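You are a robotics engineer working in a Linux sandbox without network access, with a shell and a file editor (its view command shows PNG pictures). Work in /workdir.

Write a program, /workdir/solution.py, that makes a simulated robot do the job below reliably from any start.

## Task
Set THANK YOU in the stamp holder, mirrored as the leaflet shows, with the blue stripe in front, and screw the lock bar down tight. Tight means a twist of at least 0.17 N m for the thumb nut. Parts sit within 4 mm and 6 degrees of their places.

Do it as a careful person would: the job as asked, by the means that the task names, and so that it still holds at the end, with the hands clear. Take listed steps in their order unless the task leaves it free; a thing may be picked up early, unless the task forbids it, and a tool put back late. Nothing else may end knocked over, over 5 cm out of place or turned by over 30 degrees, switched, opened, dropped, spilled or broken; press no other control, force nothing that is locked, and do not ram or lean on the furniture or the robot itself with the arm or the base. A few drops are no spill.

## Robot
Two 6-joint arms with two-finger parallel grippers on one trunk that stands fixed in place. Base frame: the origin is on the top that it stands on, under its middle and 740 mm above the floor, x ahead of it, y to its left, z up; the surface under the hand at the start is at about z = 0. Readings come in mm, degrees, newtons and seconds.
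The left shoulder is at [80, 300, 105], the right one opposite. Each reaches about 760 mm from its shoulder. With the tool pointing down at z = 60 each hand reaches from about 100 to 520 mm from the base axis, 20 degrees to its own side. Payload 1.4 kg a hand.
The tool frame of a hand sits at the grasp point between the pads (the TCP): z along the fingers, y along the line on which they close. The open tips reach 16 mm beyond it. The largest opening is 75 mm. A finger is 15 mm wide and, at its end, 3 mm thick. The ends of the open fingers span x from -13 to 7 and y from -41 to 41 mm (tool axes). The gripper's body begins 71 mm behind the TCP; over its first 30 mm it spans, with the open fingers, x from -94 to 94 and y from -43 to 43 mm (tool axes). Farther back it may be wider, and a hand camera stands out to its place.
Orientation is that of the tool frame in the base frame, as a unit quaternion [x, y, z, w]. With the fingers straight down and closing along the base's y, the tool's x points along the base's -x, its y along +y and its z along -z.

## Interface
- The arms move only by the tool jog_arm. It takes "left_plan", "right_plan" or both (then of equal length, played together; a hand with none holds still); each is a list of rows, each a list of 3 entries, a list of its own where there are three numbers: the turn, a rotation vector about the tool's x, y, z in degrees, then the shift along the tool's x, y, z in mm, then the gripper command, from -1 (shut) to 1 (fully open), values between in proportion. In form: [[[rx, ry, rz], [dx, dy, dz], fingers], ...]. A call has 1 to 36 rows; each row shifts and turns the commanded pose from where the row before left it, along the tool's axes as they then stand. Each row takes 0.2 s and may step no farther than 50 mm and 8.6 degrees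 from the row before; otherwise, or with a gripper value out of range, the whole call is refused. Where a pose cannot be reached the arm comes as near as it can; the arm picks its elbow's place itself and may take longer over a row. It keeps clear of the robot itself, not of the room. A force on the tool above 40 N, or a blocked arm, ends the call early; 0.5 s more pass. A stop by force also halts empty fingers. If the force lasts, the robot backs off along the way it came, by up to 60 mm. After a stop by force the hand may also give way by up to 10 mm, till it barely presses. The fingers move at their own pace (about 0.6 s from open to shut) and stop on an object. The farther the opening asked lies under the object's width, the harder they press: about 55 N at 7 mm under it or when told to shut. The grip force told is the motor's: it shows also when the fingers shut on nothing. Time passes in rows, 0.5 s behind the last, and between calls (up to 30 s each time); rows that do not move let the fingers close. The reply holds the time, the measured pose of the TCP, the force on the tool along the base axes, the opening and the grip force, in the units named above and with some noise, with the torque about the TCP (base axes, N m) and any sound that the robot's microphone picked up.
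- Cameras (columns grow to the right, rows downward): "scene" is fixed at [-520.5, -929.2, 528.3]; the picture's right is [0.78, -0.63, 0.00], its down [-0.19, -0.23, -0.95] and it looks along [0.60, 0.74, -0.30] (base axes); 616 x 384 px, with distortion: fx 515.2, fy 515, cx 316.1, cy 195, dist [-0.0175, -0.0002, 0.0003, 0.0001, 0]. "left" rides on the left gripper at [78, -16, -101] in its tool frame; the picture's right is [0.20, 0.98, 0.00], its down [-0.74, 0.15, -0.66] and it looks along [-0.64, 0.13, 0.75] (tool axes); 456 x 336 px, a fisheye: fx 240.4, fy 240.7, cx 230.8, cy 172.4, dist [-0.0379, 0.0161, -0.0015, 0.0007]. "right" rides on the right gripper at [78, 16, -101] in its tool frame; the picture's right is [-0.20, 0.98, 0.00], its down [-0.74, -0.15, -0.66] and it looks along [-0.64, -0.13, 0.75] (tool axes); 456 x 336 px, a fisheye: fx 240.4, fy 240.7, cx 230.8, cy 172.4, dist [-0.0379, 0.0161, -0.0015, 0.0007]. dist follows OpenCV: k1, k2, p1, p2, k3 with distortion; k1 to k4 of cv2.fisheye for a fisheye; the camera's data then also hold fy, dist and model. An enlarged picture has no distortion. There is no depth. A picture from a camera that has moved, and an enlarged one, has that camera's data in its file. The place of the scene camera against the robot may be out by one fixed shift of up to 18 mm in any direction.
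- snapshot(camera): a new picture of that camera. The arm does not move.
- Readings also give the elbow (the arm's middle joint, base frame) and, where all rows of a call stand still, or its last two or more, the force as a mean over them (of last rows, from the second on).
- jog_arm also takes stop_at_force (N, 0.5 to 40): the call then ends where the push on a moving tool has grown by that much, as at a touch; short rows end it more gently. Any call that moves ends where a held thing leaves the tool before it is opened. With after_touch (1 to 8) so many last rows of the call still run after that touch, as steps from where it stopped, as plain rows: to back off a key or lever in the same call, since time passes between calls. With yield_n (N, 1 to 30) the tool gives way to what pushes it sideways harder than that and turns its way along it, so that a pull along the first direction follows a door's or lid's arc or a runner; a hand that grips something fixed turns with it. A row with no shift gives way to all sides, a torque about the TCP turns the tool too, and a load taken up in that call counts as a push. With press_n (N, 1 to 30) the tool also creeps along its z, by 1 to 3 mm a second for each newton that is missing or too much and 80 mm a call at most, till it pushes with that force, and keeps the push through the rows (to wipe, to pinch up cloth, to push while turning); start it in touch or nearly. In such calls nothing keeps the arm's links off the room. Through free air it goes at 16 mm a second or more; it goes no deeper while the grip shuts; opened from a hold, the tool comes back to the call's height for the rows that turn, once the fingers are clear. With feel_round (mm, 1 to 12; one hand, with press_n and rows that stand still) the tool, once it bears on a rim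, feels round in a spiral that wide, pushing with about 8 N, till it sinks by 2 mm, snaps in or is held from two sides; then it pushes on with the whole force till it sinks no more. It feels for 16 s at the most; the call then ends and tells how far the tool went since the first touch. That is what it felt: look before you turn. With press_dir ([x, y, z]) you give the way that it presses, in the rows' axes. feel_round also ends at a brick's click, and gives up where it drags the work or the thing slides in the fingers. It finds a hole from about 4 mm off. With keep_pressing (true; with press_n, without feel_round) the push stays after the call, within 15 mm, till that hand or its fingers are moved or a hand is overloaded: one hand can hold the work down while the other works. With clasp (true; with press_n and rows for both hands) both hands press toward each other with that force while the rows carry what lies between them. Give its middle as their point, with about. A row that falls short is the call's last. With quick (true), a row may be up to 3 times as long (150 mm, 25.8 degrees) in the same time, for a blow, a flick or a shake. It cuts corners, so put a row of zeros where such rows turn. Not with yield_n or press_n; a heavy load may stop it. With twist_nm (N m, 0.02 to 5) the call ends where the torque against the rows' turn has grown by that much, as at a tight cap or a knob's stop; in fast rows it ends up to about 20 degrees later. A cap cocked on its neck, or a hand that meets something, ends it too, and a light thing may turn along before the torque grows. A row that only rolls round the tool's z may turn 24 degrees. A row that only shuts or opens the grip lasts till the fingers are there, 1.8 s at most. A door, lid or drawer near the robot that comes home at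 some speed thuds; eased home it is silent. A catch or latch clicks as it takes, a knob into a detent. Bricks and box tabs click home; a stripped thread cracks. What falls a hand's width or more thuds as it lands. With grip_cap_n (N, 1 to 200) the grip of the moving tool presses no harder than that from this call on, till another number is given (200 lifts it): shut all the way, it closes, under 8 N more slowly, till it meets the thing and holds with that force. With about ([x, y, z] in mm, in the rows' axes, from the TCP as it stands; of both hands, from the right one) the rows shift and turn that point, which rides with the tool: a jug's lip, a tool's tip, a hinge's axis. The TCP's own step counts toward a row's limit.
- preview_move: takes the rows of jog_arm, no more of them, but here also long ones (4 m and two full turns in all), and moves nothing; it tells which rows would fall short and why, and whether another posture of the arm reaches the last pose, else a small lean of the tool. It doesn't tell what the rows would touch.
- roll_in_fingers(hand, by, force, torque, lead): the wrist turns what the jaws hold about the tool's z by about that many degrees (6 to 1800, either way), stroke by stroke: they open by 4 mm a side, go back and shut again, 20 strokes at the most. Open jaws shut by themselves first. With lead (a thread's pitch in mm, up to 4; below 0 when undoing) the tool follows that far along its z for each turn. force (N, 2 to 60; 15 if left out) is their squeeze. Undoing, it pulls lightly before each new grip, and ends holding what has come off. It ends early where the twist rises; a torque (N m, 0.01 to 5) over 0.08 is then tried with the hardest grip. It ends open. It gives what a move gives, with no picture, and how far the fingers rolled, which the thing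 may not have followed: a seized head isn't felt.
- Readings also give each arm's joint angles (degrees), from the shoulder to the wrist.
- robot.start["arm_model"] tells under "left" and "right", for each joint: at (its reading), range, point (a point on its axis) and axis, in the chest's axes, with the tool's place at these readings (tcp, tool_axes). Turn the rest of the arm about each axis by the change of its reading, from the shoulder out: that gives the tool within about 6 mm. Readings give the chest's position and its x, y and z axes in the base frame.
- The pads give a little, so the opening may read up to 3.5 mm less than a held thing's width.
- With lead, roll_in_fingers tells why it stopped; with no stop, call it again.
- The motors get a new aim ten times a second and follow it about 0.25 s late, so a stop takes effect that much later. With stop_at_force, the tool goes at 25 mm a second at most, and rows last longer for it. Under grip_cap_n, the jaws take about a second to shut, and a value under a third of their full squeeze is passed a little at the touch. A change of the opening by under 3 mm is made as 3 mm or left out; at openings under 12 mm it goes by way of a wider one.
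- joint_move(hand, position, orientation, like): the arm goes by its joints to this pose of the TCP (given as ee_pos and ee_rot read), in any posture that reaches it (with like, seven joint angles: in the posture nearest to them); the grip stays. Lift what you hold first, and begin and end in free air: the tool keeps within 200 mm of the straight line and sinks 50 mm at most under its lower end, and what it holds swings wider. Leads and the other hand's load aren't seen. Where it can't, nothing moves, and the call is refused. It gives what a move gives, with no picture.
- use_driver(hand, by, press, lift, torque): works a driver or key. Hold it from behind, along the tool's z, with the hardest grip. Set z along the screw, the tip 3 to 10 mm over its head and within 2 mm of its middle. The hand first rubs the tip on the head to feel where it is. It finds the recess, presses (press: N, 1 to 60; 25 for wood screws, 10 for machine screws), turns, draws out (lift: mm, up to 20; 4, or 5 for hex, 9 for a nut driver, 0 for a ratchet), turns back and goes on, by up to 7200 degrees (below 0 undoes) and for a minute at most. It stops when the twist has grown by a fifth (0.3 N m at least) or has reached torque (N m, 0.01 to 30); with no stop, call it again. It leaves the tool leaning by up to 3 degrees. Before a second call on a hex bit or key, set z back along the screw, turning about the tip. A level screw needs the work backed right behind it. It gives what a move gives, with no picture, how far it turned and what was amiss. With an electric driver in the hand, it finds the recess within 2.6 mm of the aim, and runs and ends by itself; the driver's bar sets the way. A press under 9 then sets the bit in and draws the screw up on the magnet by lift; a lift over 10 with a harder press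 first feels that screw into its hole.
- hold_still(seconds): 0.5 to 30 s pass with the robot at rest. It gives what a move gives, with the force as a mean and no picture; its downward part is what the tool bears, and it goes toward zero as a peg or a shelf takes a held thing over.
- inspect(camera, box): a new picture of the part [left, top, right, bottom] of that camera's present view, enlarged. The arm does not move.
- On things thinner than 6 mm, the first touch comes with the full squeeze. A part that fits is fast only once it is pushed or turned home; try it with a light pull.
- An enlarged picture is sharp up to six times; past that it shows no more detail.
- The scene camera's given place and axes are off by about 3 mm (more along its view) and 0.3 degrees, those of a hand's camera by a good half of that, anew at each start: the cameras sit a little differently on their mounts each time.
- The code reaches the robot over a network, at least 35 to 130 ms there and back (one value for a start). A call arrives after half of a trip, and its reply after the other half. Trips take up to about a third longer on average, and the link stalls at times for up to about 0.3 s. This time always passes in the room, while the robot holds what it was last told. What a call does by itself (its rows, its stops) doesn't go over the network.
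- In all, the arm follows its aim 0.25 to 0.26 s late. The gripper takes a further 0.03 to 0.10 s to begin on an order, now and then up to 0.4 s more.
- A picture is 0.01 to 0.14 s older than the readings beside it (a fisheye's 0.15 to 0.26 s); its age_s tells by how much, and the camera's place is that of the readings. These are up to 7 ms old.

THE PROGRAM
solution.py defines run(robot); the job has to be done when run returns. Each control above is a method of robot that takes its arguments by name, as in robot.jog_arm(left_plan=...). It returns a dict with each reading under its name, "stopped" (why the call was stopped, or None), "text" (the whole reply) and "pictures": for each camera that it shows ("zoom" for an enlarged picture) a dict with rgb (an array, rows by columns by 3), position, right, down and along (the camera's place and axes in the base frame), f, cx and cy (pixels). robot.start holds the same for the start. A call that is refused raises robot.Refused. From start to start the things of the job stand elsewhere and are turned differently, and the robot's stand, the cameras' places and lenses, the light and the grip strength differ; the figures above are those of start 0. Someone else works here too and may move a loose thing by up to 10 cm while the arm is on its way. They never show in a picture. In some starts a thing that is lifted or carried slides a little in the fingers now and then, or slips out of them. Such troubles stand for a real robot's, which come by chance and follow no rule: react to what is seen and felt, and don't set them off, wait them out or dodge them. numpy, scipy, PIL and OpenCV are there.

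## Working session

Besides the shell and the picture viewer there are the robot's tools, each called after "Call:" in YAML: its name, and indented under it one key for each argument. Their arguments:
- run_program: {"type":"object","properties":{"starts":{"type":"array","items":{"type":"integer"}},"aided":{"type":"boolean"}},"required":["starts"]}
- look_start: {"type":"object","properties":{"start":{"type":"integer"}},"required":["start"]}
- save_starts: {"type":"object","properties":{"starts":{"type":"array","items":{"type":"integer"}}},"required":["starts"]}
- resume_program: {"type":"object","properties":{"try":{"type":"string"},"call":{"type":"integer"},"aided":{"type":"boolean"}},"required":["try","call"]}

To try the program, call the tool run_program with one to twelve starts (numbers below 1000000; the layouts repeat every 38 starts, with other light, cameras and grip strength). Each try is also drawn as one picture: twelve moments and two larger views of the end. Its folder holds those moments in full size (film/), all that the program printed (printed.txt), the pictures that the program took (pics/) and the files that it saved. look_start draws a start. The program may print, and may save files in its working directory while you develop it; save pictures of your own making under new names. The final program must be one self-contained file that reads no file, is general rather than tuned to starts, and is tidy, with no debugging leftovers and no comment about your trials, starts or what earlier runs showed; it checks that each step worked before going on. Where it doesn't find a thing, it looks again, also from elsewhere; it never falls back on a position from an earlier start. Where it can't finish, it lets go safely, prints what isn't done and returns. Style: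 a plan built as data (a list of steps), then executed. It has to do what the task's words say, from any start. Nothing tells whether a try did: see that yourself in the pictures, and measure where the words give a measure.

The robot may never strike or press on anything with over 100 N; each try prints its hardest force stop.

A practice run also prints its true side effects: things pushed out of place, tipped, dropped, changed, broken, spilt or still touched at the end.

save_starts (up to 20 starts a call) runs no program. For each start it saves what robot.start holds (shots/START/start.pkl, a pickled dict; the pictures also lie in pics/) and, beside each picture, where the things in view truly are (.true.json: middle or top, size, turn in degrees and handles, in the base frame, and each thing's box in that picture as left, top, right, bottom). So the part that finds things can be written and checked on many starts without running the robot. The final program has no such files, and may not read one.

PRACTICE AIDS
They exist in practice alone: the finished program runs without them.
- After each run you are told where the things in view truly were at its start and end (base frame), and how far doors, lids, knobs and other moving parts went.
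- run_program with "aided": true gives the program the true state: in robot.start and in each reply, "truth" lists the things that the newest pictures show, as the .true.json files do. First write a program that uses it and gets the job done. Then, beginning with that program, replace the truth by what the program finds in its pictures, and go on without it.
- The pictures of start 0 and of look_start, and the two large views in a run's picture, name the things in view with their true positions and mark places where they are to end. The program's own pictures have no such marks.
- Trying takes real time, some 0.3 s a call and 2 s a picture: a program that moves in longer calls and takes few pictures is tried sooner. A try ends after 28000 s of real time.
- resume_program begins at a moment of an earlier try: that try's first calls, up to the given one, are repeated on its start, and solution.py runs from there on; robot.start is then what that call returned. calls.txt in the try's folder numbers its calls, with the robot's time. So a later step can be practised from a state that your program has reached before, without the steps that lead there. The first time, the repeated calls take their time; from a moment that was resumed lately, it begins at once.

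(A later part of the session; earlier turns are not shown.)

```bash
cd /workdir && cat dev/parts/60_arm.py dev/parts/70_table.py dev/parts/50_calibration.py
```

```text
# --------------------------------------------------------------------- arm

DRAG = np.array([.65, .9, .85, .85, .65, .9])          # a moving joint trails its aim by this much
BREAKAWAY = np.array([1.1, 1.9, -1.3, 1.2, -1.3, 1.1])  # a short push of this size just frees it
ALL_JOINTS, WRIST_JOINTS = np.ones(6), np.array([0, 0, 0, 1, 1, 1])
SAG = np.array([0, .2, .2, 0, 0, 0])                   # a joint at rest lies this much past its aim
WIND_UP = np.array([.13, .07, .03, .08, .18, .15])     # the motor's turn against its link, per degree of lead
BACKLASH, TAUT = 0.13, 0.45                            # of the first joint, and the lead that takes it up
ROW_SHIFT, ROW_TURN, CALL_ROWS = 48.0, 8.3, 36
FULL_OPENING = 75.0


class Interrupted(Trouble):
    """The robot ended a move early."""


class Blocked(Trouble):
    """The robot itself is in the way."""


def row_share(a, b):
    """The step between two poses, as a share of the longest row."""
    step = to_vector(inv(a) @ b)
    return max(norm(step[:3]) / ROW_TURN, norm(step[3:]) / ROW_SHIFT)


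class Arm:
    """One arm: where it truly is, moves that allow for its friction, and its camera."""

    def __init__(self, robot, name, calibration):
        self.robot, self.name, self.side, self.calibration = robot, name, SIDES[name], calibration
        self.lens = robot.start["pictures"][name]
        self.q = np.delete(robot.start["arm_model"][name]["at"], 2)
        self.mount = inv(forward(self.side, self.q)) @ camera_pose(self.lens)
        self.aim, self.phase = None, 1
        self.opening = FULL_OPENING
        self.read(robot.start)

    # Where it is

    def read(self, reply):
        q = np.delete(reply[self.name + "_joint angles"], 2)
        position, slope = jacobian(lambda v: forward(self.side, v)[:3, 3], q)
        self.note(q + slope.T @ np.linalg.solve(slope @ slope.T + np.eye(3), reply[self.name + "_ee_pos"] - position))
        self.width = reply[self.name + "_gripper_width"]
        self.reply = reply

    def note(self, motors):
        """The links' angles follow from the motors' and from how hard these push."""
        self.lead = np.zeros(6) if self.aim is None else inverse(self.side, self.aim) + SAG - motors
        q = motors - WIND_UP * np.clip(self.lead, -4, 4)
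        q[0] -= BACKLASH * np.tanh(self.lead[0] / .08)
        self.calibration.moved(self.side, np.where(abs(q - self.q) > .05, q - self.q, 0))
        self.q = q

    def tool_at(self, q):
        return true_tool(self.side, q, self.calibration.error(self.side))

    @property
    def tool(self):
        return self.tool_at(self.q)

    def joints_for(self, tool):
        """The readings at which the tool truly has this pose, or None."""
        error = self.calibration.error(self.side)
        q = inverse(self.side, inv(stand_of(self.side, error)) @ tool)
        return None if q is None else q - joint_error(q, error)

    def room(self, tool):
        return joint_room(self.joints_for(tool))

    def joints_near(self, tool):
        """Readings for this place of the tool, with the fingers tipped outward as far as the wrist needs."""
        radial = tool[:2, 3] - arm_foot(self.side)[:2]
        swing = rot_z(np.degrees(np.arctan2(radial[1], radial[0])))
        for lean in range(0, 60, 2):
            q = self.joints_for(pose(swing @ rot_y(-lean) @ swing.T @ tool[:3, :3], tool[:3, 3]))
            if q is not None and joint_room(np.r_[q[:5], 0]) > 1.5:
                return np.clip(q, JOINT_LOW + 1, JOINT_HIGH - 1)
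        raise Trouble("out of reach")

    def raised(self, tool, height):
        return self.joints_near(shift(z=max(height - tool[2, 3], 0)) @ tool)

    # Commands

    def find_aim(self):
        """Make the commanded pose known by commanding the present one."""
        self.aim = forward(self.side, np.clip(self.q - SAG, JOINT_LOW + .5, JOINT_HIGH - .5))
        self.read(self.robot.joint_move(hand=self.name, position=self.aim[:3, 3].tolist(),
                                        orientation=Rotation.from_matrix(self.aim[:3, :3]).as_quat().tolist()))

    def plan(self, rows):
        grip = float(np.clip(2 * self.opening / FULL_OPENING - 1, -1, 1))
        return {self.name + "_plan": [[list(map(float, row[:3])), list(map(float, row[3:])), grip] for row in rows]}

    def jog(self, rows, **options):
        self.read(self.robot.jog_arm(**self.plan(rows), **options))
        if self.reply["stopped"] or "out of reach" in self.reply["text"]:
            self.aim = None
            raise Interrupted(self.reply["stopped"] or "out of reach")

    def can_pass(self, path):
        """Ask the robot whether the arm could go through these joint angles without meeting the rest of it."""
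        if self.aim is None:
            self.find_aim()
        poses = [forward(self.side, np.clip(q, JOINT_LOW + .2, JOINT_HIGH - .2)) for q in path]
        rows = [to_vector(inv(a) @ b) for a, b in zip([self.aim] + poses, poses)]
        return "would meet" not in self.robot.preview_move(**self.plan(rows))["text"]

    def send(self, aims, **options):
        """Command these joint angles, one row each."""
        if self.aim is None:
            self.find_aim()
        rows = []
        for q in aims:
            start, end = self.aim, forward(self.side, np.clip(q, JOINT_LOW + .2, JOINT_HIGH - .2))
            count = int(row_share(start, end)) + 1
            for k in range(count):
                rows.append(np.round(to_vector(inv(self.aim) @ blend(start, end, (k + 1) / count)), 1))
                self.aim = self.aim @ from_vector(rows[-1])
        for k in range(0, len(rows), CALL_ROWS):
            self.jog(rows[k:k + CALL_ROWS], **options)

    def follow(self, path, speed=0.8):
        """Pass through these joint angles, leading each joint by its drag."""
        points = [self.q]
        for q in path:
            start = points[-1]
            length = sum(row_share(forward(self.side, start + (q - start) * k / 4),
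                                   forward(self.side, start + (q - start) * (k + 1) / 4)) for k in range(4))
            points += list(np.linspace(start, q, int(length / speed) + 2)[1:])
        aims, way = self.leading(points)
        self.send(aims + [aims[-1]] * 2 + [self.resting(points[-1], way[0])])
        self.tauten()

    def drag(self, path):
        """Pass through these joint angles, one row each, and keep on pulling."""
        aims, _ = self.leading([self.q] + path)
        self.send(aims + [aims[-1]] * 3)

    @staticmethod
    def leading(points):
        aims, way = [], np.zeros(6)
        for before, q in zip(points, points[1:]):
            way = np.where(abs(q - before) > .03, np.sign(q - before), way)
            aims.append(q - SAG + way * DRAG)
        return aims, way

    def resting(self, q, way=0):
        """The aim that leaves the joints at rest there, with the first one's backlash taken up."""
        return q - SAG + np.eye(6)[0] * np.copysign(TAUT, way or self.lead[0])

    def tauten(self):
        if abs(self.lead[0]) < .12:
            self.send([self.resting(self.q)])

    def line_to(self, start, end):
        """Joint angles along a straight line of the tool, or None where it leaves the arm's reach."""
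        count = int(2 * row_share(start, end)) + 1
        path = [self.joints_for(blend(start, end, (k + 1) / count)) for k in range(count)]
        return None if min(map(joint_room, path)) < 0 else path

    def slide(self, *poses, speed=0.8):
        lines = [self.line_to(a, b) for a, b in zip((self.tool,) + poses, poses)]
        if None in lines:
            raise Trouble("out of reach")
        self.follow(sum(lines, []), speed)

    def jiggle(self, path, joints=ALL_JOINTS, first=1.25, fading=7):
        """Pass through these joint angles with short pushes to and fro, which undo the friction and die away."""
        sizes = [1.05] * (len(path) - 1) + list(np.linspace(first, .7, fading))
        aims = []
        for k, size in enumerate(sizes):
            q = path[min(k, len(path) - 1)] - SAG
            self.phase = -self.phase
            aims += [q + self.phase * size * joints * BREAKAWAY, q]
        self.send(aims + [self.resting(path[-1], 1)])
        self.tauten()

    def ease(self, *poses, step=2.5, **options):
        """Move the tool slowly and exactly along straight lines; it gives way to what it meets."""
        path = []
        for start, end in zip((self.tool,) + poses, poses):
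            count = int(norm(end[:3, 3] - start[:3, 3]) / step) + 1
            path += [self.joints_for(blend(start, end, (k + 1) / count)) for k in range(count)]
        if min(map(joint_room, path)) < 0:
            raise Trouble("out of reach")
        self.jiggle(path, **options)

    def miss(self, target, held=np.eye(4), q=None):
        """Turn and shift from a target to what rides on the tool, in the target's axes."""
        return to_vector(inv(target) @ self.tool_at(self.q if q is None else q) @ held)

    def settle(self, target, held, tolerance, rounds=6):
        """Bring what rides on the tool to a target; by the wrist alone where that will do, as it is finer."""
        for _ in range(rounds):
            miss, slope = jacobian(lambda q: self.miss(target, held, q) / tolerance, self.q)
            if abs(miss).max() < 1:
                return True
            change = -np.linalg.pinv(slope * WRIST_JOINTS) @ miss
            if abs(miss + slope @ change).max() < .8 and joint_room(self.q + change) > 1:
                self.jiggle([self.q + change], WRIST_JOINTS)
            else:
                self.ease(target @ inv(held), step=6)
        return abs(self.miss(target, held) / tolerance).max() < 1

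    def grip(self, opening, **options):
        self.opening = opening
        self.jog([np.zeros(6)] * 2, **options)

    # Its camera

    def view_of(self, picture):
        self.note(inverse(self.side, camera_pose(picture) @ inv(self.mount)))
        side, q, mount = self.side, self.q, self.mount

        def camera(state=None):
            error = (self.calibration.mean if state is None else state)[Calibration.part(side)]
            return true_tool(side, q, error) @ mount @ from_vector(error[MOUNT])

        return View(picture, camera, inv(self.camera_on_tool), self.width)

    @property
    def camera_on_tool(self):
        return self.mount @ from_vector(self.calibration.error(self.side)[MOUNT])

    def snapshot(self):
        return self.view_of(self.robot.snapshot(camera=self.name)["pictures"][self.name])

    def zoom_box(self, points, tool=None):
        """The part of the camera's picture that shows these points, or None."""
        local = apply(inv((self.tool if tool is None else tool) @ self.camera_on_tool), points)
        pixels = project(self.lens, local)
        size = np.array(self.lens["rgb"].shape[1::-1])
        low, high = np.clip(pixels.min(0), 0, size), np.clip(pixels.max(0), 0, size)
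        if (high - low).min() < 10 or local[:, 2].max() < 0:
            return None
        return [int(v) for v in np.r_[low, high]]

    def zoom(self, points):
        box = self.zoom_box(points)
        if box is None:
            return None
        return self.view_of(self.robot.inspect(camera=self.name, box=box)["pictures"]["zoom"])
# ------------------------------------------------------ what is on the table

CLEAR = 62.0    # above all the parts of the stamp


def bounds(shape, place, margin=0.0):
    return apply(place, corners(np.array(shape.low) - margin, np.array(shape.high) + margin))


class Chart:
    """How high things stand, carved out of the space through which bare table was seen."""
    origin, step, levels = np.array([-150, -900]), 10, np.arange(0, 300, 20)

    def __init__(self, views, low_things):
        x, y, z = np.meshgrid(np.arange(-150, 800, self.step), np.arange(-900, 900, self.step), self.levels, indexing="ij")
        points = np.stack([x, y, z], -1).astype(np.float32)
        free = np.zeros(x.shape, bool)
        for view in views:
            to_camera = inv(view.camera())
            bare = bare_table(view).astype(np.uint8)
            low = bare.copy()
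            for shape, place in low_things:
                view.fill(low, bounds(shape, to_camera @ place, 12))
            local = apply(to_camera, points)
            pixels = view.pixels(local)
            seen = view.shows(pixels) & (local[..., 2] > 40)
            column, row = pixels[seen].round().astype(int).T
            free[seen] |= (bare[row, column] > 0) | (low[row, column] > 0) & (z[seen] > 50)
        self.heights = np.cumprod(~free, 2).sum(2) * 20.0
        self.widened = {margin: ndimage.grey_dilation(self.heights, footprint=cv2.getStructuringElement(
            cv2.MORPH_ELLIPSE, (2 * margin // self.step + 1,) * 2)) for margin in (0, 10, 30)}

    def height(self, points, margin):
        index = np.clip(((points[..., :2] - self.origin) / self.step).round().astype(int), 0, np.array(self.heights.shape) - 1)
        return self.widened[margin][index[..., 0], index[..., 1]]

    def crowding(self, points):
        """How much of a body reaches into, or close to, what stands higher than the parts of the stamp."""
        z = np.maximum(points[:, 2], CLEAR)
        return sum(weight * (self.height(points, margin) > z).sum() for margin, weight in ((0, 1), (10, .6), (30, .15)))


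@dataclass(eq=False)
class Thing:
    shape: object
    place: np.ndarray       # of a fitted thing: in the holder's axes
    weight: float = 0.0     # how much it has been seen


class Table:
    """What is known of the things: those that lie loose, and those fitted in the holder."""

    def __init__(self, calibration):
        self.calibration, self.loose, self.fitted, self.chart = calibration, [], [], None

    def note(self, shape, place, weight):
        """Take in that a thing was seen lying there."""
        if self.on_holder(place):
            return None
        same = [thing for thing in self.loose if thing.shape is shape and apart(thing.place, place) < 22]
        self.loose = [thing for thing in self.loose if thing not in same]
        self.loose.append(Thing(shape, place, weight + sum(thing.weight for thing in same)))
        return self.loose[-1]

    def forget(self, place, but=None):
        self.loose = [thing for thing in self.loose if thing is but or apart(thing.place, place) > 14]

    def on_holder(self, place):
        x, y, _ = apply(inv(self.calibration.holder), place[:3, 3])
        return HOLDER.low[0] < x < HOLDER.high[0] and HOLDER.low[1] < y < HOLDER.high[1]

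    def likeliest(self, shape):
        return max((thing for thing in self.loose if thing.shape is shape), key=lambda thing: thing.weight, default=None)

    def fitted_boxes(self, but=None):
        return [box(thing.shape.low, thing.shape.high, self.calibration.holder @ thing.place, .3)
                for thing in self.fitted if thing is not but]

    def holder_boxes(self):
        return [(self.calibration.holder @ place, low, high) for place, low, high in HOLDER.parts]

    def loose_boxes(self, but=None):
        """All but the thing at this place."""
        return [box(thing.shape.low, thing.shape.high, thing.place) for thing in self.loose
                if but is None or apart(thing.place, but) > 14]

    def obstacles(self, but=None):
        holder = self.calibration.holder
        return self.loose_boxes(but) + [box(HOLDER.low, HOLDER.high, holder), box((-57, -40, 0), (57, 40, 45), holder),
                                        box((-85, -13, 0), (85, 13, 45), holder)]


def clearance(points, boxes):
    """Least distance of any point from the boxes and the table; below zero if one is inside."""
    least, middle = points[:, 2].min() + 3, points.mean(0)
    for place, low, high in boxes:
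        if norm(place[:2, 3] - middle[:2]) < 200:
            local = apply(inv(place), points)
            beyond = np.maximum(low - local, local - high)
            least = min(least, (norm(np.maximum(beyond, 0), 1) + np.minimum(beyond.max(1), 0)).min())
    return least
# ------------------------------------------------------------- calibration

# What sets an arm apart from its readings, with the usual size and spread of each part.
OFFSET, STAND, MOUNT, FLEX, LOCAL = slice(0, 6), slice(6, 12), slice(12, 18), 18, slice(19, 25)
LOCAL_SPREAD = np.array([.12, .08, .08, .12, .12, .12])
ERROR_MEAN = np.r_[0, 1.7, 0, 0, 0, 0, 0, -1.4, 0, 2, 0, -3, np.zeros(6), 1.1, np.zeros(6)]
ERROR_SPREAD = np.r_[1.2, .8, .6, 4, 2, 5, .6, .6, .1, 15, 3, 3, .25, .25, .25, 2, 2, 2, .4, LOCAL_SPREAD]
ERRORS = len(ERROR_MEAN)
ITSELF = np.eye(4)


def stand_of(side, error):
    return shift(*arm_foot(side)) @ from_vector(error[STAND]) @ shift(*-arm_foot(side))


def joint_error(q, error):
    result = error[OFFSET] + error[LOCAL]
    result[3] += error[FLEX] * np.sin(np.radians(q[1:4].sum()))
    return result


def true_tool(side, q, error):
    return stand_of(side, error) @ forward(side, q + joint_error(q, error))


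class Calibration:
    """Kalman filter over the errors of both arms and the holder's place on the table."""

    HOLDER = slice(2 * ERRORS, 2 * ERRORS + 3)

    def __init__(self):
        self.mean = np.r_[ERROR_MEAN, ERROR_MEAN, 0, 0, 0]
        self.cov = np.diag(np.r_[ERROR_SPREAD, ERROR_SPREAD, 1, 1, 1] ** 2)

    @staticmethod
    def part(side):
        return slice(0, ERRORS) if side > 0 else slice(ERRORS, 2 * ERRORS)

    def error(self, side):
        return self.mean[self.part(side)]

    @property
    def holder(self):
        return flat(*self.mean[self.HOLDER])

    def loosen_holder(self, along, about):
        self.cov[self.HOLDER, self.HOLDER] += np.diag(np.array([along, along, about]) ** 2)

    def reset_holder(self, place):
        self.mean[self.HOLDER] = place[0, 3], place[1, 3], yaw_of(place)
        self.loosen_holder(100, 50)

    def moved(self, side, change):
        """What is left of an arm's error changes with its posture."""
        index = np.arange(len(self.mean))[self.part(side)][LOCAL]
        keep = np.exp(-norm(change) / 25 - np.minimum(abs(change), .3))
        self.mean[index] *= keep
        self.cov[index] *= keep[:, None]
        self.cov[:, index] *= keep
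        self.cov[index, index] += (1 - keep ** 2) * LOCAL_SPREAD ** 2

    def observe(self, view, sight, gate, part=None):
        """Take in the sight of a thing on the table, or of a part with this pose in the holder.

        Gives the place of the thing or the holder, or None if the sight is too surprising.
        """
        mean, cov = self.mean, self.cov
        if part is None:
            part, guess = ITSELF, view.camera(mean) @ sight.pose
            mean = np.r_[mean, guess[:2, 3], yaw_of(guess)]
            cov = block_diag(cov, np.eye(3) * 100 ** 2)
        state = mean
        for _ in range(3):
            miss, slope = jacobian(lambda x: to_vector(inv(view.camera(x) @ sight.pose) @ flat(*x[-3:]) @ part), state)
            miss = miss + slope @ (mean - state)
            weight = np.linalg.inv(slope @ cov @ slope.T + sight.cov)
            gain = cov @ slope.T @ weight
            state = mean - gain @ miss
        sight.surprise = np.sqrt(miss @ weight @ miss)
        if sight.surprise > gate:
            return None
        size = len(self.mean)
        cov = (cov - gain @ slope @ cov)[:size, :size]
        self.mean, self.cov = state[:size], (cov + cov.T) / 2
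        return flat(*state[-3:])
```

```bash
cd /workdir && cat dev/parts/10_geometry.py dev/parts/30_shapes.py dev/parts/40_find.py
```

```text
"""Set THANK YOU in the stamp holder and screw the lock bar down.

Lengths are in mm and angles in degrees; a pose is a 4 x 4 matrix.
"""
import contextlib
import functools
import itertools
from dataclasses import dataclass

import cv2
import numpy as np
from scipy import ndimage
from scipy.linalg import block_diag
from scipy.spatial.transform import Rotation


class Trouble(Exception):
    """A step did not work."""


# ---------------------------------------------------------------- geometry

def rot_x(angle):
    c, s = np.cos(np.radians(angle)), np.sin(np.radians(angle))
    return np.array([[1, 0, 0], [0, c, -s], [0, s, c]])


def rot_y(angle):
    c, s = np.cos(np.radians(angle)), np.sin(np.radians(angle))
    return np.array([[c, 0, s], [0, 1, 0], [-s, 0, c]])


def rot_z(angle):
    c, s = np.cos(np.radians(angle)), np.sin(np.radians(angle))
    return np.array([[c, -s, 0], [s, c, 0], [0, 0, 1]])


def pose(rotation=None, position=(0, 0, 0)):
    result = np.eye(4)
    if rotation is not None:
        result[:3, :3] = rotation
    result[:3, 3] = position
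    return result


def shift(x=0.0, y=0.0, z=0.0):
    return pose(None, (x, y, z))


def flat(x, y, yaw, z=0.0):
    return pose(rot_z(yaw), (x, y, z))


def inv(a):
    return pose(a[:3, :3].T, -a[:3, :3].T @ a[:3, 3])


def apply(a, points):
    return np.asarray(points, float) @ a[:3, :3].T + a[:3, 3]


def from_vector(v):
    """Pose from a rotation vector followed by a shift."""
    return pose(cv2.Rodrigues(np.radians(np.array(v[:3], float)))[0], v[3:6])


def to_vector(a):
    return np.r_[np.degrees(Rotation.from_matrix(a[:3, :3]).as_rotvec()), a[:3, 3]]


def blend(a, b, share):
    turn = to_vector(inv(a) @ b)[:3] * share
    return pose(a[:3, :3] @ from_vector(np.r_[turn, 0, 0, 0])[:3, :3], a[:3, 3] + share * (b[:3, 3] - a[:3, 3]))


def yaw_of(a):
    return np.degrees(np.arctan2(a[1, 0] - a[0, 1], a[0, 0] + a[1, 1]))


def tilt_of(a):
    return np.degrees(np.arccos(np.clip(a[2, 2], -1, 1)))


def wrap(angle, period=360.0):
    return (angle + period / 2) % period - period / 2


def norm(v, axis=None):
    return np.linalg.norm(v, axis=axis)


def apart(a, b):
    """Distance of two poses along the table."""
    return norm(a[:2, 3] - b[:2, 3])


def corners(low, high):
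    return np.array(list(itertools.product(*zip(low, high))), float)


def jacobian(function, x, step=1e-3):
    value = function(x)
    return value, np.array([(function(x + step * unit) - value) / step for unit in np.eye(len(x))]).T


# -------------------------------------------------------------- kinematics

SIDES = {"left": 1, "right": -1}
UPPER_ARM, FOREARM, FOREARM_BEND, WRIST = 264.0, 252.24, 13.76, 74.0
TOOL = np.array([44.0, 0.0, 166.4])
SHOULDER = np.array([20.0, 0.0, 105.0])
JOINT_LOW = np.array([-148, -88, 2, -88, 2, -118.0])
JOINT_HIGH = np.array([173, 118, 175, 88, 178, 118.0])


def arm_foot(side):
    return np.array([60.0, 300.0 * side, 0.0])


def forward(side, q):
    swing, pitch = rot_z(-side * q[0]), rot_y(q[1] + q[2] + q[3])
    wrist = (SHOULDER + UPPER_ARM * rot_y(q[1])[:, 2] + FOREARM * rot_y(q[1] + q[2] - FOREARM_BEND)[:, 2]
             + WRIST * pitch[:, 2])
    rotation = swing @ pitch @ rot_x(-side * (q[4] - 90)) @ rot_z(-side * q[5])
    return pose(rotation, arm_foot(side) + swing @ wrist + rotation @ TOOL)


def inverse(side, tool):
    """Joint angles for a tool pose, or None beyond the arm's length."""
    wrist = tool[:3, 3] - tool[:3, :3] @ TOOL - arm_foot(side)
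    swing = np.degrees(np.arctan2(wrist[1], wrist[0]))
    m = rot_z(-swing) @ tool[:3, :3]
    sideways = -np.degrees(np.arcsin(np.clip(m[1, 2], -1, 1)))
    pitch = np.degrees(np.arctan2(m[0, 2], m[2, 2])) % 360
    roll = np.degrees(np.arctan2(m[1, 0], m[1, 1]))
    x, _, z = rot_z(-swing) @ wrist - SHOULDER - WRIST * rot_y(pitch)[:, 2]
    cosine = (x * x + z * z - UPPER_ARM ** 2 - FOREARM ** 2) / (2 * UPPER_ARM * FOREARM)
    if abs(cosine) > 1:
        return None
    bend = np.arccos(cosine)
    shoulder = np.degrees(np.arctan2(x, z) - np.arctan2(FOREARM * np.sin(bend), UPPER_ARM + FOREARM * cosine))
    elbow = np.degrees(bend) + FOREARM_BEND
    return np.array([-side * swing, shoulder, elbow, pitch - shoulder - elbow, 90 - side * sideways, -side * roll])


def joint_room(q):
    """How far the joint nearest to its end is from it."""
    return -99.0 if q is None else min((q - JOINT_LOW).min(), (JOINT_HIGH - q).min())


def tool_down(x, y, z, yaw, lean=0.0):
    """Fingers down, the camera looking along yaw; lean tips the fingers that way."""
    return pose(rot_z(yaw) @ rot_y(180 - lean), (x, y, z))
# ------------------------------------------------------- the things' shapes

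# The holder's origin is on the table under the middle of its rib; x runs along the rib, and the
# blue stripe lies toward -y.
FLOOR, RIB_TOP, WALL_TOP = 12.0, 17.85, 22.65
POCKET_END, POCKET_INNER, POCKET_OUTER = 51.1, 9.0, 34.07
LAST_LANE = 38.7     # a block passes the end wall safely with its middle no farther out
STUD_X, STUD_TOP = 70.0, 42.0
THREAD_TOP, PITCH = 36.0, 1.0   # a nut drops onto its stud till its foot is this high


def box(low, high, place=np.eye(4), inset=0.0):
    return place, np.minimum(low, high) + inset, np.maximum(low, high) - inset


class Holder:
    rough, depth_error, turn_error = .2, .001, (.1, .1, .1)
    low, high = (-90, -51.8, 2), (90, 44.85, FLOOR)
    stripe_middle = -46.5
    parts = ([box(low, high, inset=.25), box((-82.7, -POCKET_INNER, 0), (82.7, POCKET_INNER, RIB_TOP), inset=.25)]
             + [box((-57, s * POCKET_OUTER, 0), (57, s * 39.8, WALL_TOP), inset=.25) for s in (-1, 1)]
             + [box((t * POCKET_END, s * POCKET_INNER, 0), (t * 57, s * 39.8, WALL_TOP), inset=.25)
                for s in (-1, 1) for t in (-1, 1)]
             + [box((s * STUD_X - 5, -5, 0), (s * STUD_X + 5, 5, STUD_TOP)) for s in (-1, 1)])

    def __init__(self):
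        step, (x, front, back, z) = 4, (40.05, -50.45, -42.6, 12.7)
        end, inner, outer, top = POCKET_END, POCKET_INNER, POCKET_OUTER, WALL_TOP
        lines = [((-x, front, z), (x, front, z), (0, -1, 0), BLUE), ((-x, back, z), (x, back, z), (0, 1, 0), BLUE)]
        for s in (-1, 1):
            lines += [((s * x, front, z), (s * x, back, z), (s, 0, 0), BLUE),
                      ((-end, s * outer, top), (end, s * outer, top), (0, s, 0), RIM),
                      ((-57, s * 39.8, top), (57, s * 39.8, top), (0, -s, 0), FOLD),
                      ((-82.7, s * inner, RIB_TOP), (82.7, s * inner, RIB_TOP), (0, -s, 0), RIM),
                      ((s * 82.7, -inner, RIB_TOP), (s * 82.7, inner, RIB_TOP), (-s, 0, 0), FOLD)]
            for t in (-1, 1):
                lines += [((t * end, s * inner, top), (t * end, s * outer, top), (t, 0, 0), RIM),
                          ((t * 57, s * inner, top), (t * 57, s * 39.8, top), (-t, 0, 0), FOLD)]
        self.lines = np.vstack([straight_edge(*line, step) for line in lines])

    def edges(self, eye):
        edges = np.vstack(box_edges(self.low, self.high, eye, PLATE, FOLD, (4, 4, 4)) + [self.lines])
        return edges[~hidden(edges[:, :3], eye, self.parts)]


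class Stud:
    """The part of a stud that stands out of the lock bar; its origin is the middle of its tip."""
    rough, depth_error, turn_error = .15, .05, (100, 100, 100)
    low, high = (-3, -3, -11), (3, 3, 0)
    radius, tip_radius, chamfer = 2.95, 2.05, 1.2

    def edges(self, eye):
        toward = eye * (1, 1, 0) / norm(eye[:2])
        shoulder = round_edge((0, 0, -self.chamfer), self.radius, 1, FOLD, 36)
        flanks = [straight_edge(self.radius * side + (0, 0, self.low[2]), self.radius * side, side, FOLD, .5)
                  for side in np.outer((-1, 1), np.cross((0, 0, 1), toward))]
        return np.vstack(flanks + [shoulder[abs(shoulder[:, 6:9] @ toward + .3) < .35],
                                   round_edge((0, 0, 0), self.tip_radius, 1, FOLD, 24)])


HOLDER, STUD = Holder(), Stud()

# The middle lines of each letter's strokes, as seen on its block from above.
RING = [(5.6 * np.cos(t), 7.1 * np.sin(t)) for t in np.linspace(0, 2 * np.pi, 25)]
BOWL = [(5.5 * np.cos(t), -1.8 - 5.4 * np.sin(t)) for t in np.linspace(0, np.pi, 13)]
STROKES = {
    "T": [[(-7, 7), (7, 7)], [(0, 7), (0, -8.5)]],
    "H": [[(-5.5, -8.5), (-5.5, 8.5)], [(5.5, -8.5), (5.5, 8.5)], [(-5.5, 0), (5.5, 0)]],
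    "A": [[(-6.1, -8.1), (0, 8.1), (6.1, -8.1)], [(-4, -3.2), (4, -3.2)]],
    "N": [[(-5.7, -8.5), (-5.7, 8.5)], [(5.7, -8.5), (5.7, 8.5)], [(-5.3, -7.7), (5.3, 7.7)]],
    "K": [[(5.7, -8.5), (5.7, 8.5)], [(-6.1, 7.7), (4.8, -1.9)], [(-6.1, -7.7), (1.2, 1.2)]],
    "Y": [[(0, -8.5), (0, -.7)], [(-6.2, 7.6), (0, -.7), (6.2, 7.6)]],
    "O": [RING + RING[1:2]],
    "U": [[(5.5, 8.5)] + BOWL + [(-5.5, 8.5)]],
    "V": [[(-6.1, 8.1), (0, -8.1), (6.1, 8.1)]],
    "E": [[(5.7, -8.5), (5.7, 8.5)], [(-7, 7), (5.7, 7)], [(-4.5, 0), (5.7, 0)], [(-7, -7), (5.7, -7)]],
    "L": [[(5.7, -8.5), (5.7, 8.5)], [(-7, -7), (5.7, -7)]],
}
STROKE_WIDTH = 3.0


def glyph_outlines(name):
    """Polygons that together cover a glyph."""
    if name == "heart":
        t = np.linspace(0, 2 * np.pi, 60)
        y = 13 * np.cos(t) - 5 * np.cos(2 * t) - 2 * np.cos(3 * t) - np.cos(4 * t)
        return [np.c_[7.8 * np.sin(t) ** 3, .495 * y + 1.2]]
    outlines = []
    for line in map(np.array, STROKES[name]):
        across = np.diff(line, axis=0)[:, ::-1] * (1.0, -1.0)
        across *= STROKE_WIDTH / 2 / norm(across, 1)[:, None]
        outlines += [np.array([a + n, b + n, b - n, a - n]) for a, b, n in zip(line, line[1:], across)]
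        outlines += [np.array([p + m, p + n, p - m, p - n]) for p, m, n in zip(line[1:], across, across[1:])]
    return outlines


class Block:
    """A wooden block with a raised glyph, upright toward +y; its origin is the middle of its foot."""
    rough, depth_error, turn_error = .2, .005, (.5, .5, .5)
    low, high = (-10, -12, 0), (10, 12, 30)
    relief = 33.0
    grips, grip_height, lean = (0, 90, 180, 270), 23, 10
    raster, half = 10, 16

    def __init__(self, name):
        self.name = name
        self.turns = 2 if name in ("H", "N", "O") else 1
        self.mask = np.zeros((2 * self.half * self.raster + 1,) * 2, np.uint8)
        for outline in glyph_outlines(name):
            cv2.fillPoly(self.mask, [((outline + self.half) * self.raster).round().astype(np.int32)], 1)
        rim = np.vstack([c[::10, 0] for c in cv2.findContours(self.mask, cv2.RETR_LIST, cv2.CHAIN_APPROX_NONE)[0]])
        slope = np.dstack(np.gradient(cv2.GaussianBlur(self.mask.astype(np.float32), (0, 0), 5))[::-1])[rim[:, 1], rim[:, 0]]
        straight = norm(slope, 1) > .92 * np.median(norm(slope, 1))
        self.rim = rim[straight] / self.raster - self.half
        self.outward = -slope[straight] / norm(slope[straight], 1)[:, None]

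    def inked(self, points):
        index = np.clip(((points + self.half) * self.raster).round().astype(int), 0, len(self.mask) - 1)
        return self.mask[index[..., 1], index[..., 0]] > 0

    def edges(self, eye):
        edges = box_edges(self.low, self.high, eye, WOOD, FOLD, (1.2, 1.2, 1.2), .5)
        if eye[2] > self.relief + 5:
            facing = ((eye[:2] - self.rim) * self.outward).sum(1) > 0
            z = np.where(facing, self.high[2], self.relief)
            run = (eye[:2] - self.rim) / (eye[2] - z)[:, None]
            heights = np.linspace(self.high[2], self.relief, 6)[:, None] - z
            clear = ~self.inked(self.rim + .5 * self.outward + heights[..., None] * run).any(0)
            outward = np.c_[self.outward, np.zeros(len(z))]
            edges.append(edge_points(np.c_[self.rim, z], np.cross((0, 0, 1), outward), outward, INK)[clear])
        return np.vstack(edges)


class Bar:
    """The lock bar, with its length along x."""
    name, turns = "bar", 2
    rough, depth_error, turn_error = .2, .012, (2.5, 1, .2)
    low, high = (-82.2, -8.75, 0), (82.2, 8.75, 12)
    hole = 3.75
    grips, grip_height, lean = (0,), 12, 5

    def edges(self, eye):
        return np.vstack(box_edges(self.low, self.high, eye, INK, None, (5, .8, 1.5), .7)
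                         + [round_edge((s * STUD_X, 0, self.high[2]), self.hole, 1, INK, 32) for s in (-1, 1)])


class Nut:
    """A knurled thumb nut."""
    name, turns = "nut", 12
    rough, depth_error, turn_error = .4, .01, (2, 2, 1000)
    low, high = (-12.5, -12.5, 0), (12.5, 12.5, 13)
    radius, hole, boss = 12.2, 3.2, 3.6
    grips, grip_height, lean = (0,), 11.5, 0

    def edges(self, eye):
        top = round_edge((0, 0, self.high[2]), self.radius, 1, BRASS, 48)
        foot = round_edge((0, 0, self.boss), self.radius, 1, BRASS, 48)
        facing = ((eye - top[:, :3]) * top[:, 6:9]).sum(1) > 0
        top[facing, 9:] = FOLD
        return np.vstack([top, foot[facing], round_edge((0, 0, self.high[2]), self.hole, 1, FOLD, 20)])


BLOCKS = {name: Block(name) for name in list(STROKES) + ["heart"]}
BAR, NUT = Bar(), Nut()
# ---------------------------------------------------------- finding things

GLYPH_TURNS = np.arange(0, 360, 10)


def peaks_of(plan, image, least, spacing):
    """Rows and columns of an image's peaks, the highest first."""
    found = np.argwhere((image > least) & (image == cv2.dilate(image, plan.disc(spacing))) & plan.seen)
    return sorted(map(tuple, found), key=lambda index: -image[index])


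def holder_guesses(view, centre, half):
    """Where the holder would stand, for each blue stripe in view."""
    plan = Plan(view, centre, half, FLOOR, 1.0)
    bluer, cooler = plan.blue - plan.green, -plan.warmth
    mask = (bluer > plan.level(bluer) + .22) & (cooler > plan.level(cooler) + .5)
    guesses = []
    for points in plan.blobs(mask, 200, 1300):
        place, length, width = strip_of(points)
        if 55 < length < 105 and width < 16:
            guesses += [place @ flat(0, 0, turn) @ shift(y=-HOLDER.stripe_middle) for turn in (0, 180)]
    return guesses


def bar_guesses(view, centre, half):
    """Where dark strips of the bar's size lie."""
    plan = Plan(view, centre, half, BAR.high[2] / 2, 1.5)
    dark = cv2.morphologyEx(plan.red, cv2.MORPH_BLACKHAT, np.ones((25, 25), np.uint8))
    guesses = []
    for least in (.5, .8):
        mask = cv2.morphologyEx((dark > least).astype(np.uint8), cv2.MORPH_OPEN, plan.disc(5)) > 0
        for place, length, width in map(strip_of, plan.blobs(mask, 1800, 6500)):
            if 148 < length < 190 and width < 38 and all(apart(place, other) > 15 for other in guesses):
                guesses.append(place)
    return guesses


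def nut_guesses(view, centre, half):
    """Where plain brass discs with a dark hole lie."""
    plan = Plan(view, centre, half, NUT.high[2], 1.0)
    yellow = plan.green - plan.blue
    brass = cv2.morphologyEx(yellow - plan.level(yellow), cv2.MORPH_CLOSE, plan.disc(5))
    dark = cv2.morphologyEx(plan.red, cv2.MORPH_BLACKHAT, plan.disc(5))
    hole = cv2.GaussianBlur(dark, (0, 0), 1.5)
    rim = plan.disc(10) - np.pad(plan.disc(5), 5)
    hole -= 4 * cv2.filter2D(dark, -1, rim / rim.sum())
    hole *= cv2.erode(brass, plan.disc(8)) > .2
    return [flat(*plan.points[index][:2], 0) for index in peaks_of(plan, hole, .12, 10)[:6]]


@functools.lru_cache(12)
def glyph_patterns(smear):
    """The top of every block at every turn, a millimetre to the pixel; smear is the relief's shift in the view."""
    grid = np.dstack(np.meshgrid(*[np.arange(-15.25, 15.5, .5)] * 2))
    rotations = np.array([rot_z(turn)[:2, :2] for turn in GLYPH_TURNS])[:, None]

    def coarse(mask):
        return mask.reshape(-1, 31, 2, 31, 2).mean((2, 4), dtype=np.float32).reshape(-1, 31 * 31)

    faces = coarse((abs(grid @ rotations) < (9.5, 11.5)).all(-1))
    layers = [(grid - share * np.array(smear)) @ rotations for share in (0, .5, 1)]
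    patterns = np.array([coarse(~np.any([block.inked(layer) for layer in layers], 0)) for block in BLOCKS.values()])
    patterns -= (patterns * faces).sum(-1, keepdims=True) / faces.sum(-1, keepdims=True)
    return faces, patterns * faces / np.sqrt((patterns ** 2 * faces).sum(-1, keepdims=True))


def guess_block(view, point):
    """The standing block whose top fits best near a point: its shape, its place and how well it fits."""
    plan = Plan(view, point, 20.5, Block.high[2], .5)
    eye = view.camera()[:3, 3]
    faces, patterns = glyph_patterns(tuple(np.round((point - eye[:2]) * 3 / (eye[2] - plan.z))))
    patch = cv2.resize(plan.green - plan.green.mean(), (41, 41), interpolation=cv2.INTER_AREA)
    windows = np.lib.stride_tricks.sliding_window_view(patch, (31, 31)).reshape(121, -1).T
    contrast = np.sqrt(np.maximum(faces @ windows ** 2 - (faces @ windows) ** 2 / faces.sum(1, keepdims=True), 1))
    match = patterns @ windows / contrast
    kind, turn, offset = np.unravel_index(match.argmax(), match.shape)
    place = flat(*(point + np.array(divmod(offset, 11))[::-1] - 5.25), GLYPH_TURNS[turn])
    return list(BLOCKS.values())[kind], place, match.max()


def block_guesses(view, centre, half):
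    """Shape and place for each glyph on wood."""
    plan = Plan(view, centre, half, Block.high[2] + 1.5, 1.0)
    ink = cv2.morphologyEx(plan.green, cv2.MORPH_BLACKHAT, np.ones((19, 19), np.uint8))
    wood = cv2.blur((plan.warmth > plan.level(plan.warmth) + .2).astype(np.float32), (27, 27))
    ink = cv2.GaussianBlur(np.minimum(ink, .8) * plan.seen, (0, 0), 5) * (wood > .2)
    guesses = [guess_block(view, plan.points[index][:2]) for index in peaks_of(plan, ink, .14, 9)[:25]]
    return [(shape, place) for shape, place, match in guesses if match > .7]


def read_glyph(view, place):
    """Which block has this pose in the camera's axes: how alike it looks, its shape and its turn against the pose."""
    grid = np.dstack(np.meshgrid(np.arange(-9, 9.1, .5), np.arange(-11, 11.1, .5), Block.high[2]))
    pixels, eye = view.pixels(apply(place, grid)), inv(place)[:3, 3]
    free = view.shows(pixels)
    if free.mean() < .8:
        return 0.0, None, 0
    red, green, blue = np.moveaxis(sample(view.rgb, pixels), -1, 0)
    woody = np.log(green / blue) + .25 * np.log(green)
    run = (eye[:2] - grid[..., :2]) / (eye[2] - Block.high[2])
    readings = []
    for block, turn in itertools.product(BLOCKS.values(), (0, 180)):
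        ink = np.any([block.inked((grid[..., :2] + h * run) @ rot_z(turn)[:2, :2]) for h in range(4)], 0)
        pattern = cv2.GaussianBlur((~ink).astype(np.float32), (0, 0), 1.6)
        is_red = np.median((red / green)[ink]) > 1.5 * np.median((red / green)[~ink])
        if is_red == (block.name == "heart"):
            readings.append((np.corrcoef(pattern[free], woody[free])[0, 1], block, turn))
    return max(readings, key=lambda reading: reading[0], default=(0.0, None, 0))


def small_things_in(view, centre, half):
    """Shape and sight of each block and nut that stands in this square of the table."""
    to_camera, found = inv(view.camera()), []
    for shape, place in block_guesses(view, centre, half):
        sight = fit_shape(view, shape, to_camera @ place, 4, (2, 2, 5, 3, 3, 3))
        likeness, read, turn = read_glyph(view, sight.pose)
        if likeness > .7 and (read is not shape or turn):
            shape, sight = read, fit_shape(view, read, sight.pose @ flat(0, 0, turn), 2, (2, 2, 3, 2, 2, 2))
        if likeness > .7 and sight.score > .4:
            found.append((shape, sight))
    sights = [fit_shape(view, NUT, to_camera @ place, 4, (2, 2, 5, 3, 3, 3)) for place in nut_guesses(view, centre, half)]
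    return found + [(NUT, sight) for sight in sights if sight.score > .45 and sight.shown > .6]


def bare_table(view):
    """The pixels that show nothing but the table."""
    log = np.log(view.rgb)
    light = cv2.GaussianBlur(log.mean(2), (0, 0), .8)
    smooth = (np.hypot(*np.gradient(light)) < .018) & (view.hand == 0) & (light > 3.3)
    tint = cv2.GaussianBlur(log[..., ::2] - log[..., 1:2], (0, 0), 1.5)
    usual = smooth & (light > np.percentile(light[smooth], 35))
    tint -= np.median(tint[usual], 0)
    plain = smooth & (abs(tint.sum(2)) < .1) & (abs(np.diff(tint)[..., 0]) < .25) & (light > np.median(light[usual]) - .75)
    plain = cv2.morphologyEx(plain.astype(np.uint8), cv2.MORPH_OPEN, np.ones((5, 5), np.uint8))
    _, labels, stats, _ = cv2.connectedComponentsWithStats(plain, connectivity=4)
    return (plain > 0) & (stats[labels, cv2.CC_STAT_AREA] > 2000)


def spots_in(view, reach):
    """Middles of the small patches of wood or brass colour, the nearest to the camera first."""
    below = view.camera()[:2, 3]
    plan = Plan(view, below, reach, 15, 2.0)
    warm = cv2.morphologyEx(cv2.blur(plan.warmth, (3, 3)), cv2.MORPH_TOPHAT, np.ones((25, 25), np.uint8)) > .2
    spots = [points.mean(0) for points in plan.blobs(warm, 200, 5000)]
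    return sorted((spot for spot in spots if norm(spot - below) < reach), key=lambda spot: norm(spot - below))


def standing(camera, shape, sight, z=0.0):
    """Where a sighted shape stands if its foot is level and at this height."""
    eye, top = camera[:3, 3], apply(camera @ sight.pose, (0, 0, shape.high[2]))
    x, y, _ = eye + (top - eye) * (z + shape.high[2] - eye[2]) / (top[2] - eye[2])
    return flat(x, y, yaw_of(camera @ sight.pose), z)
```

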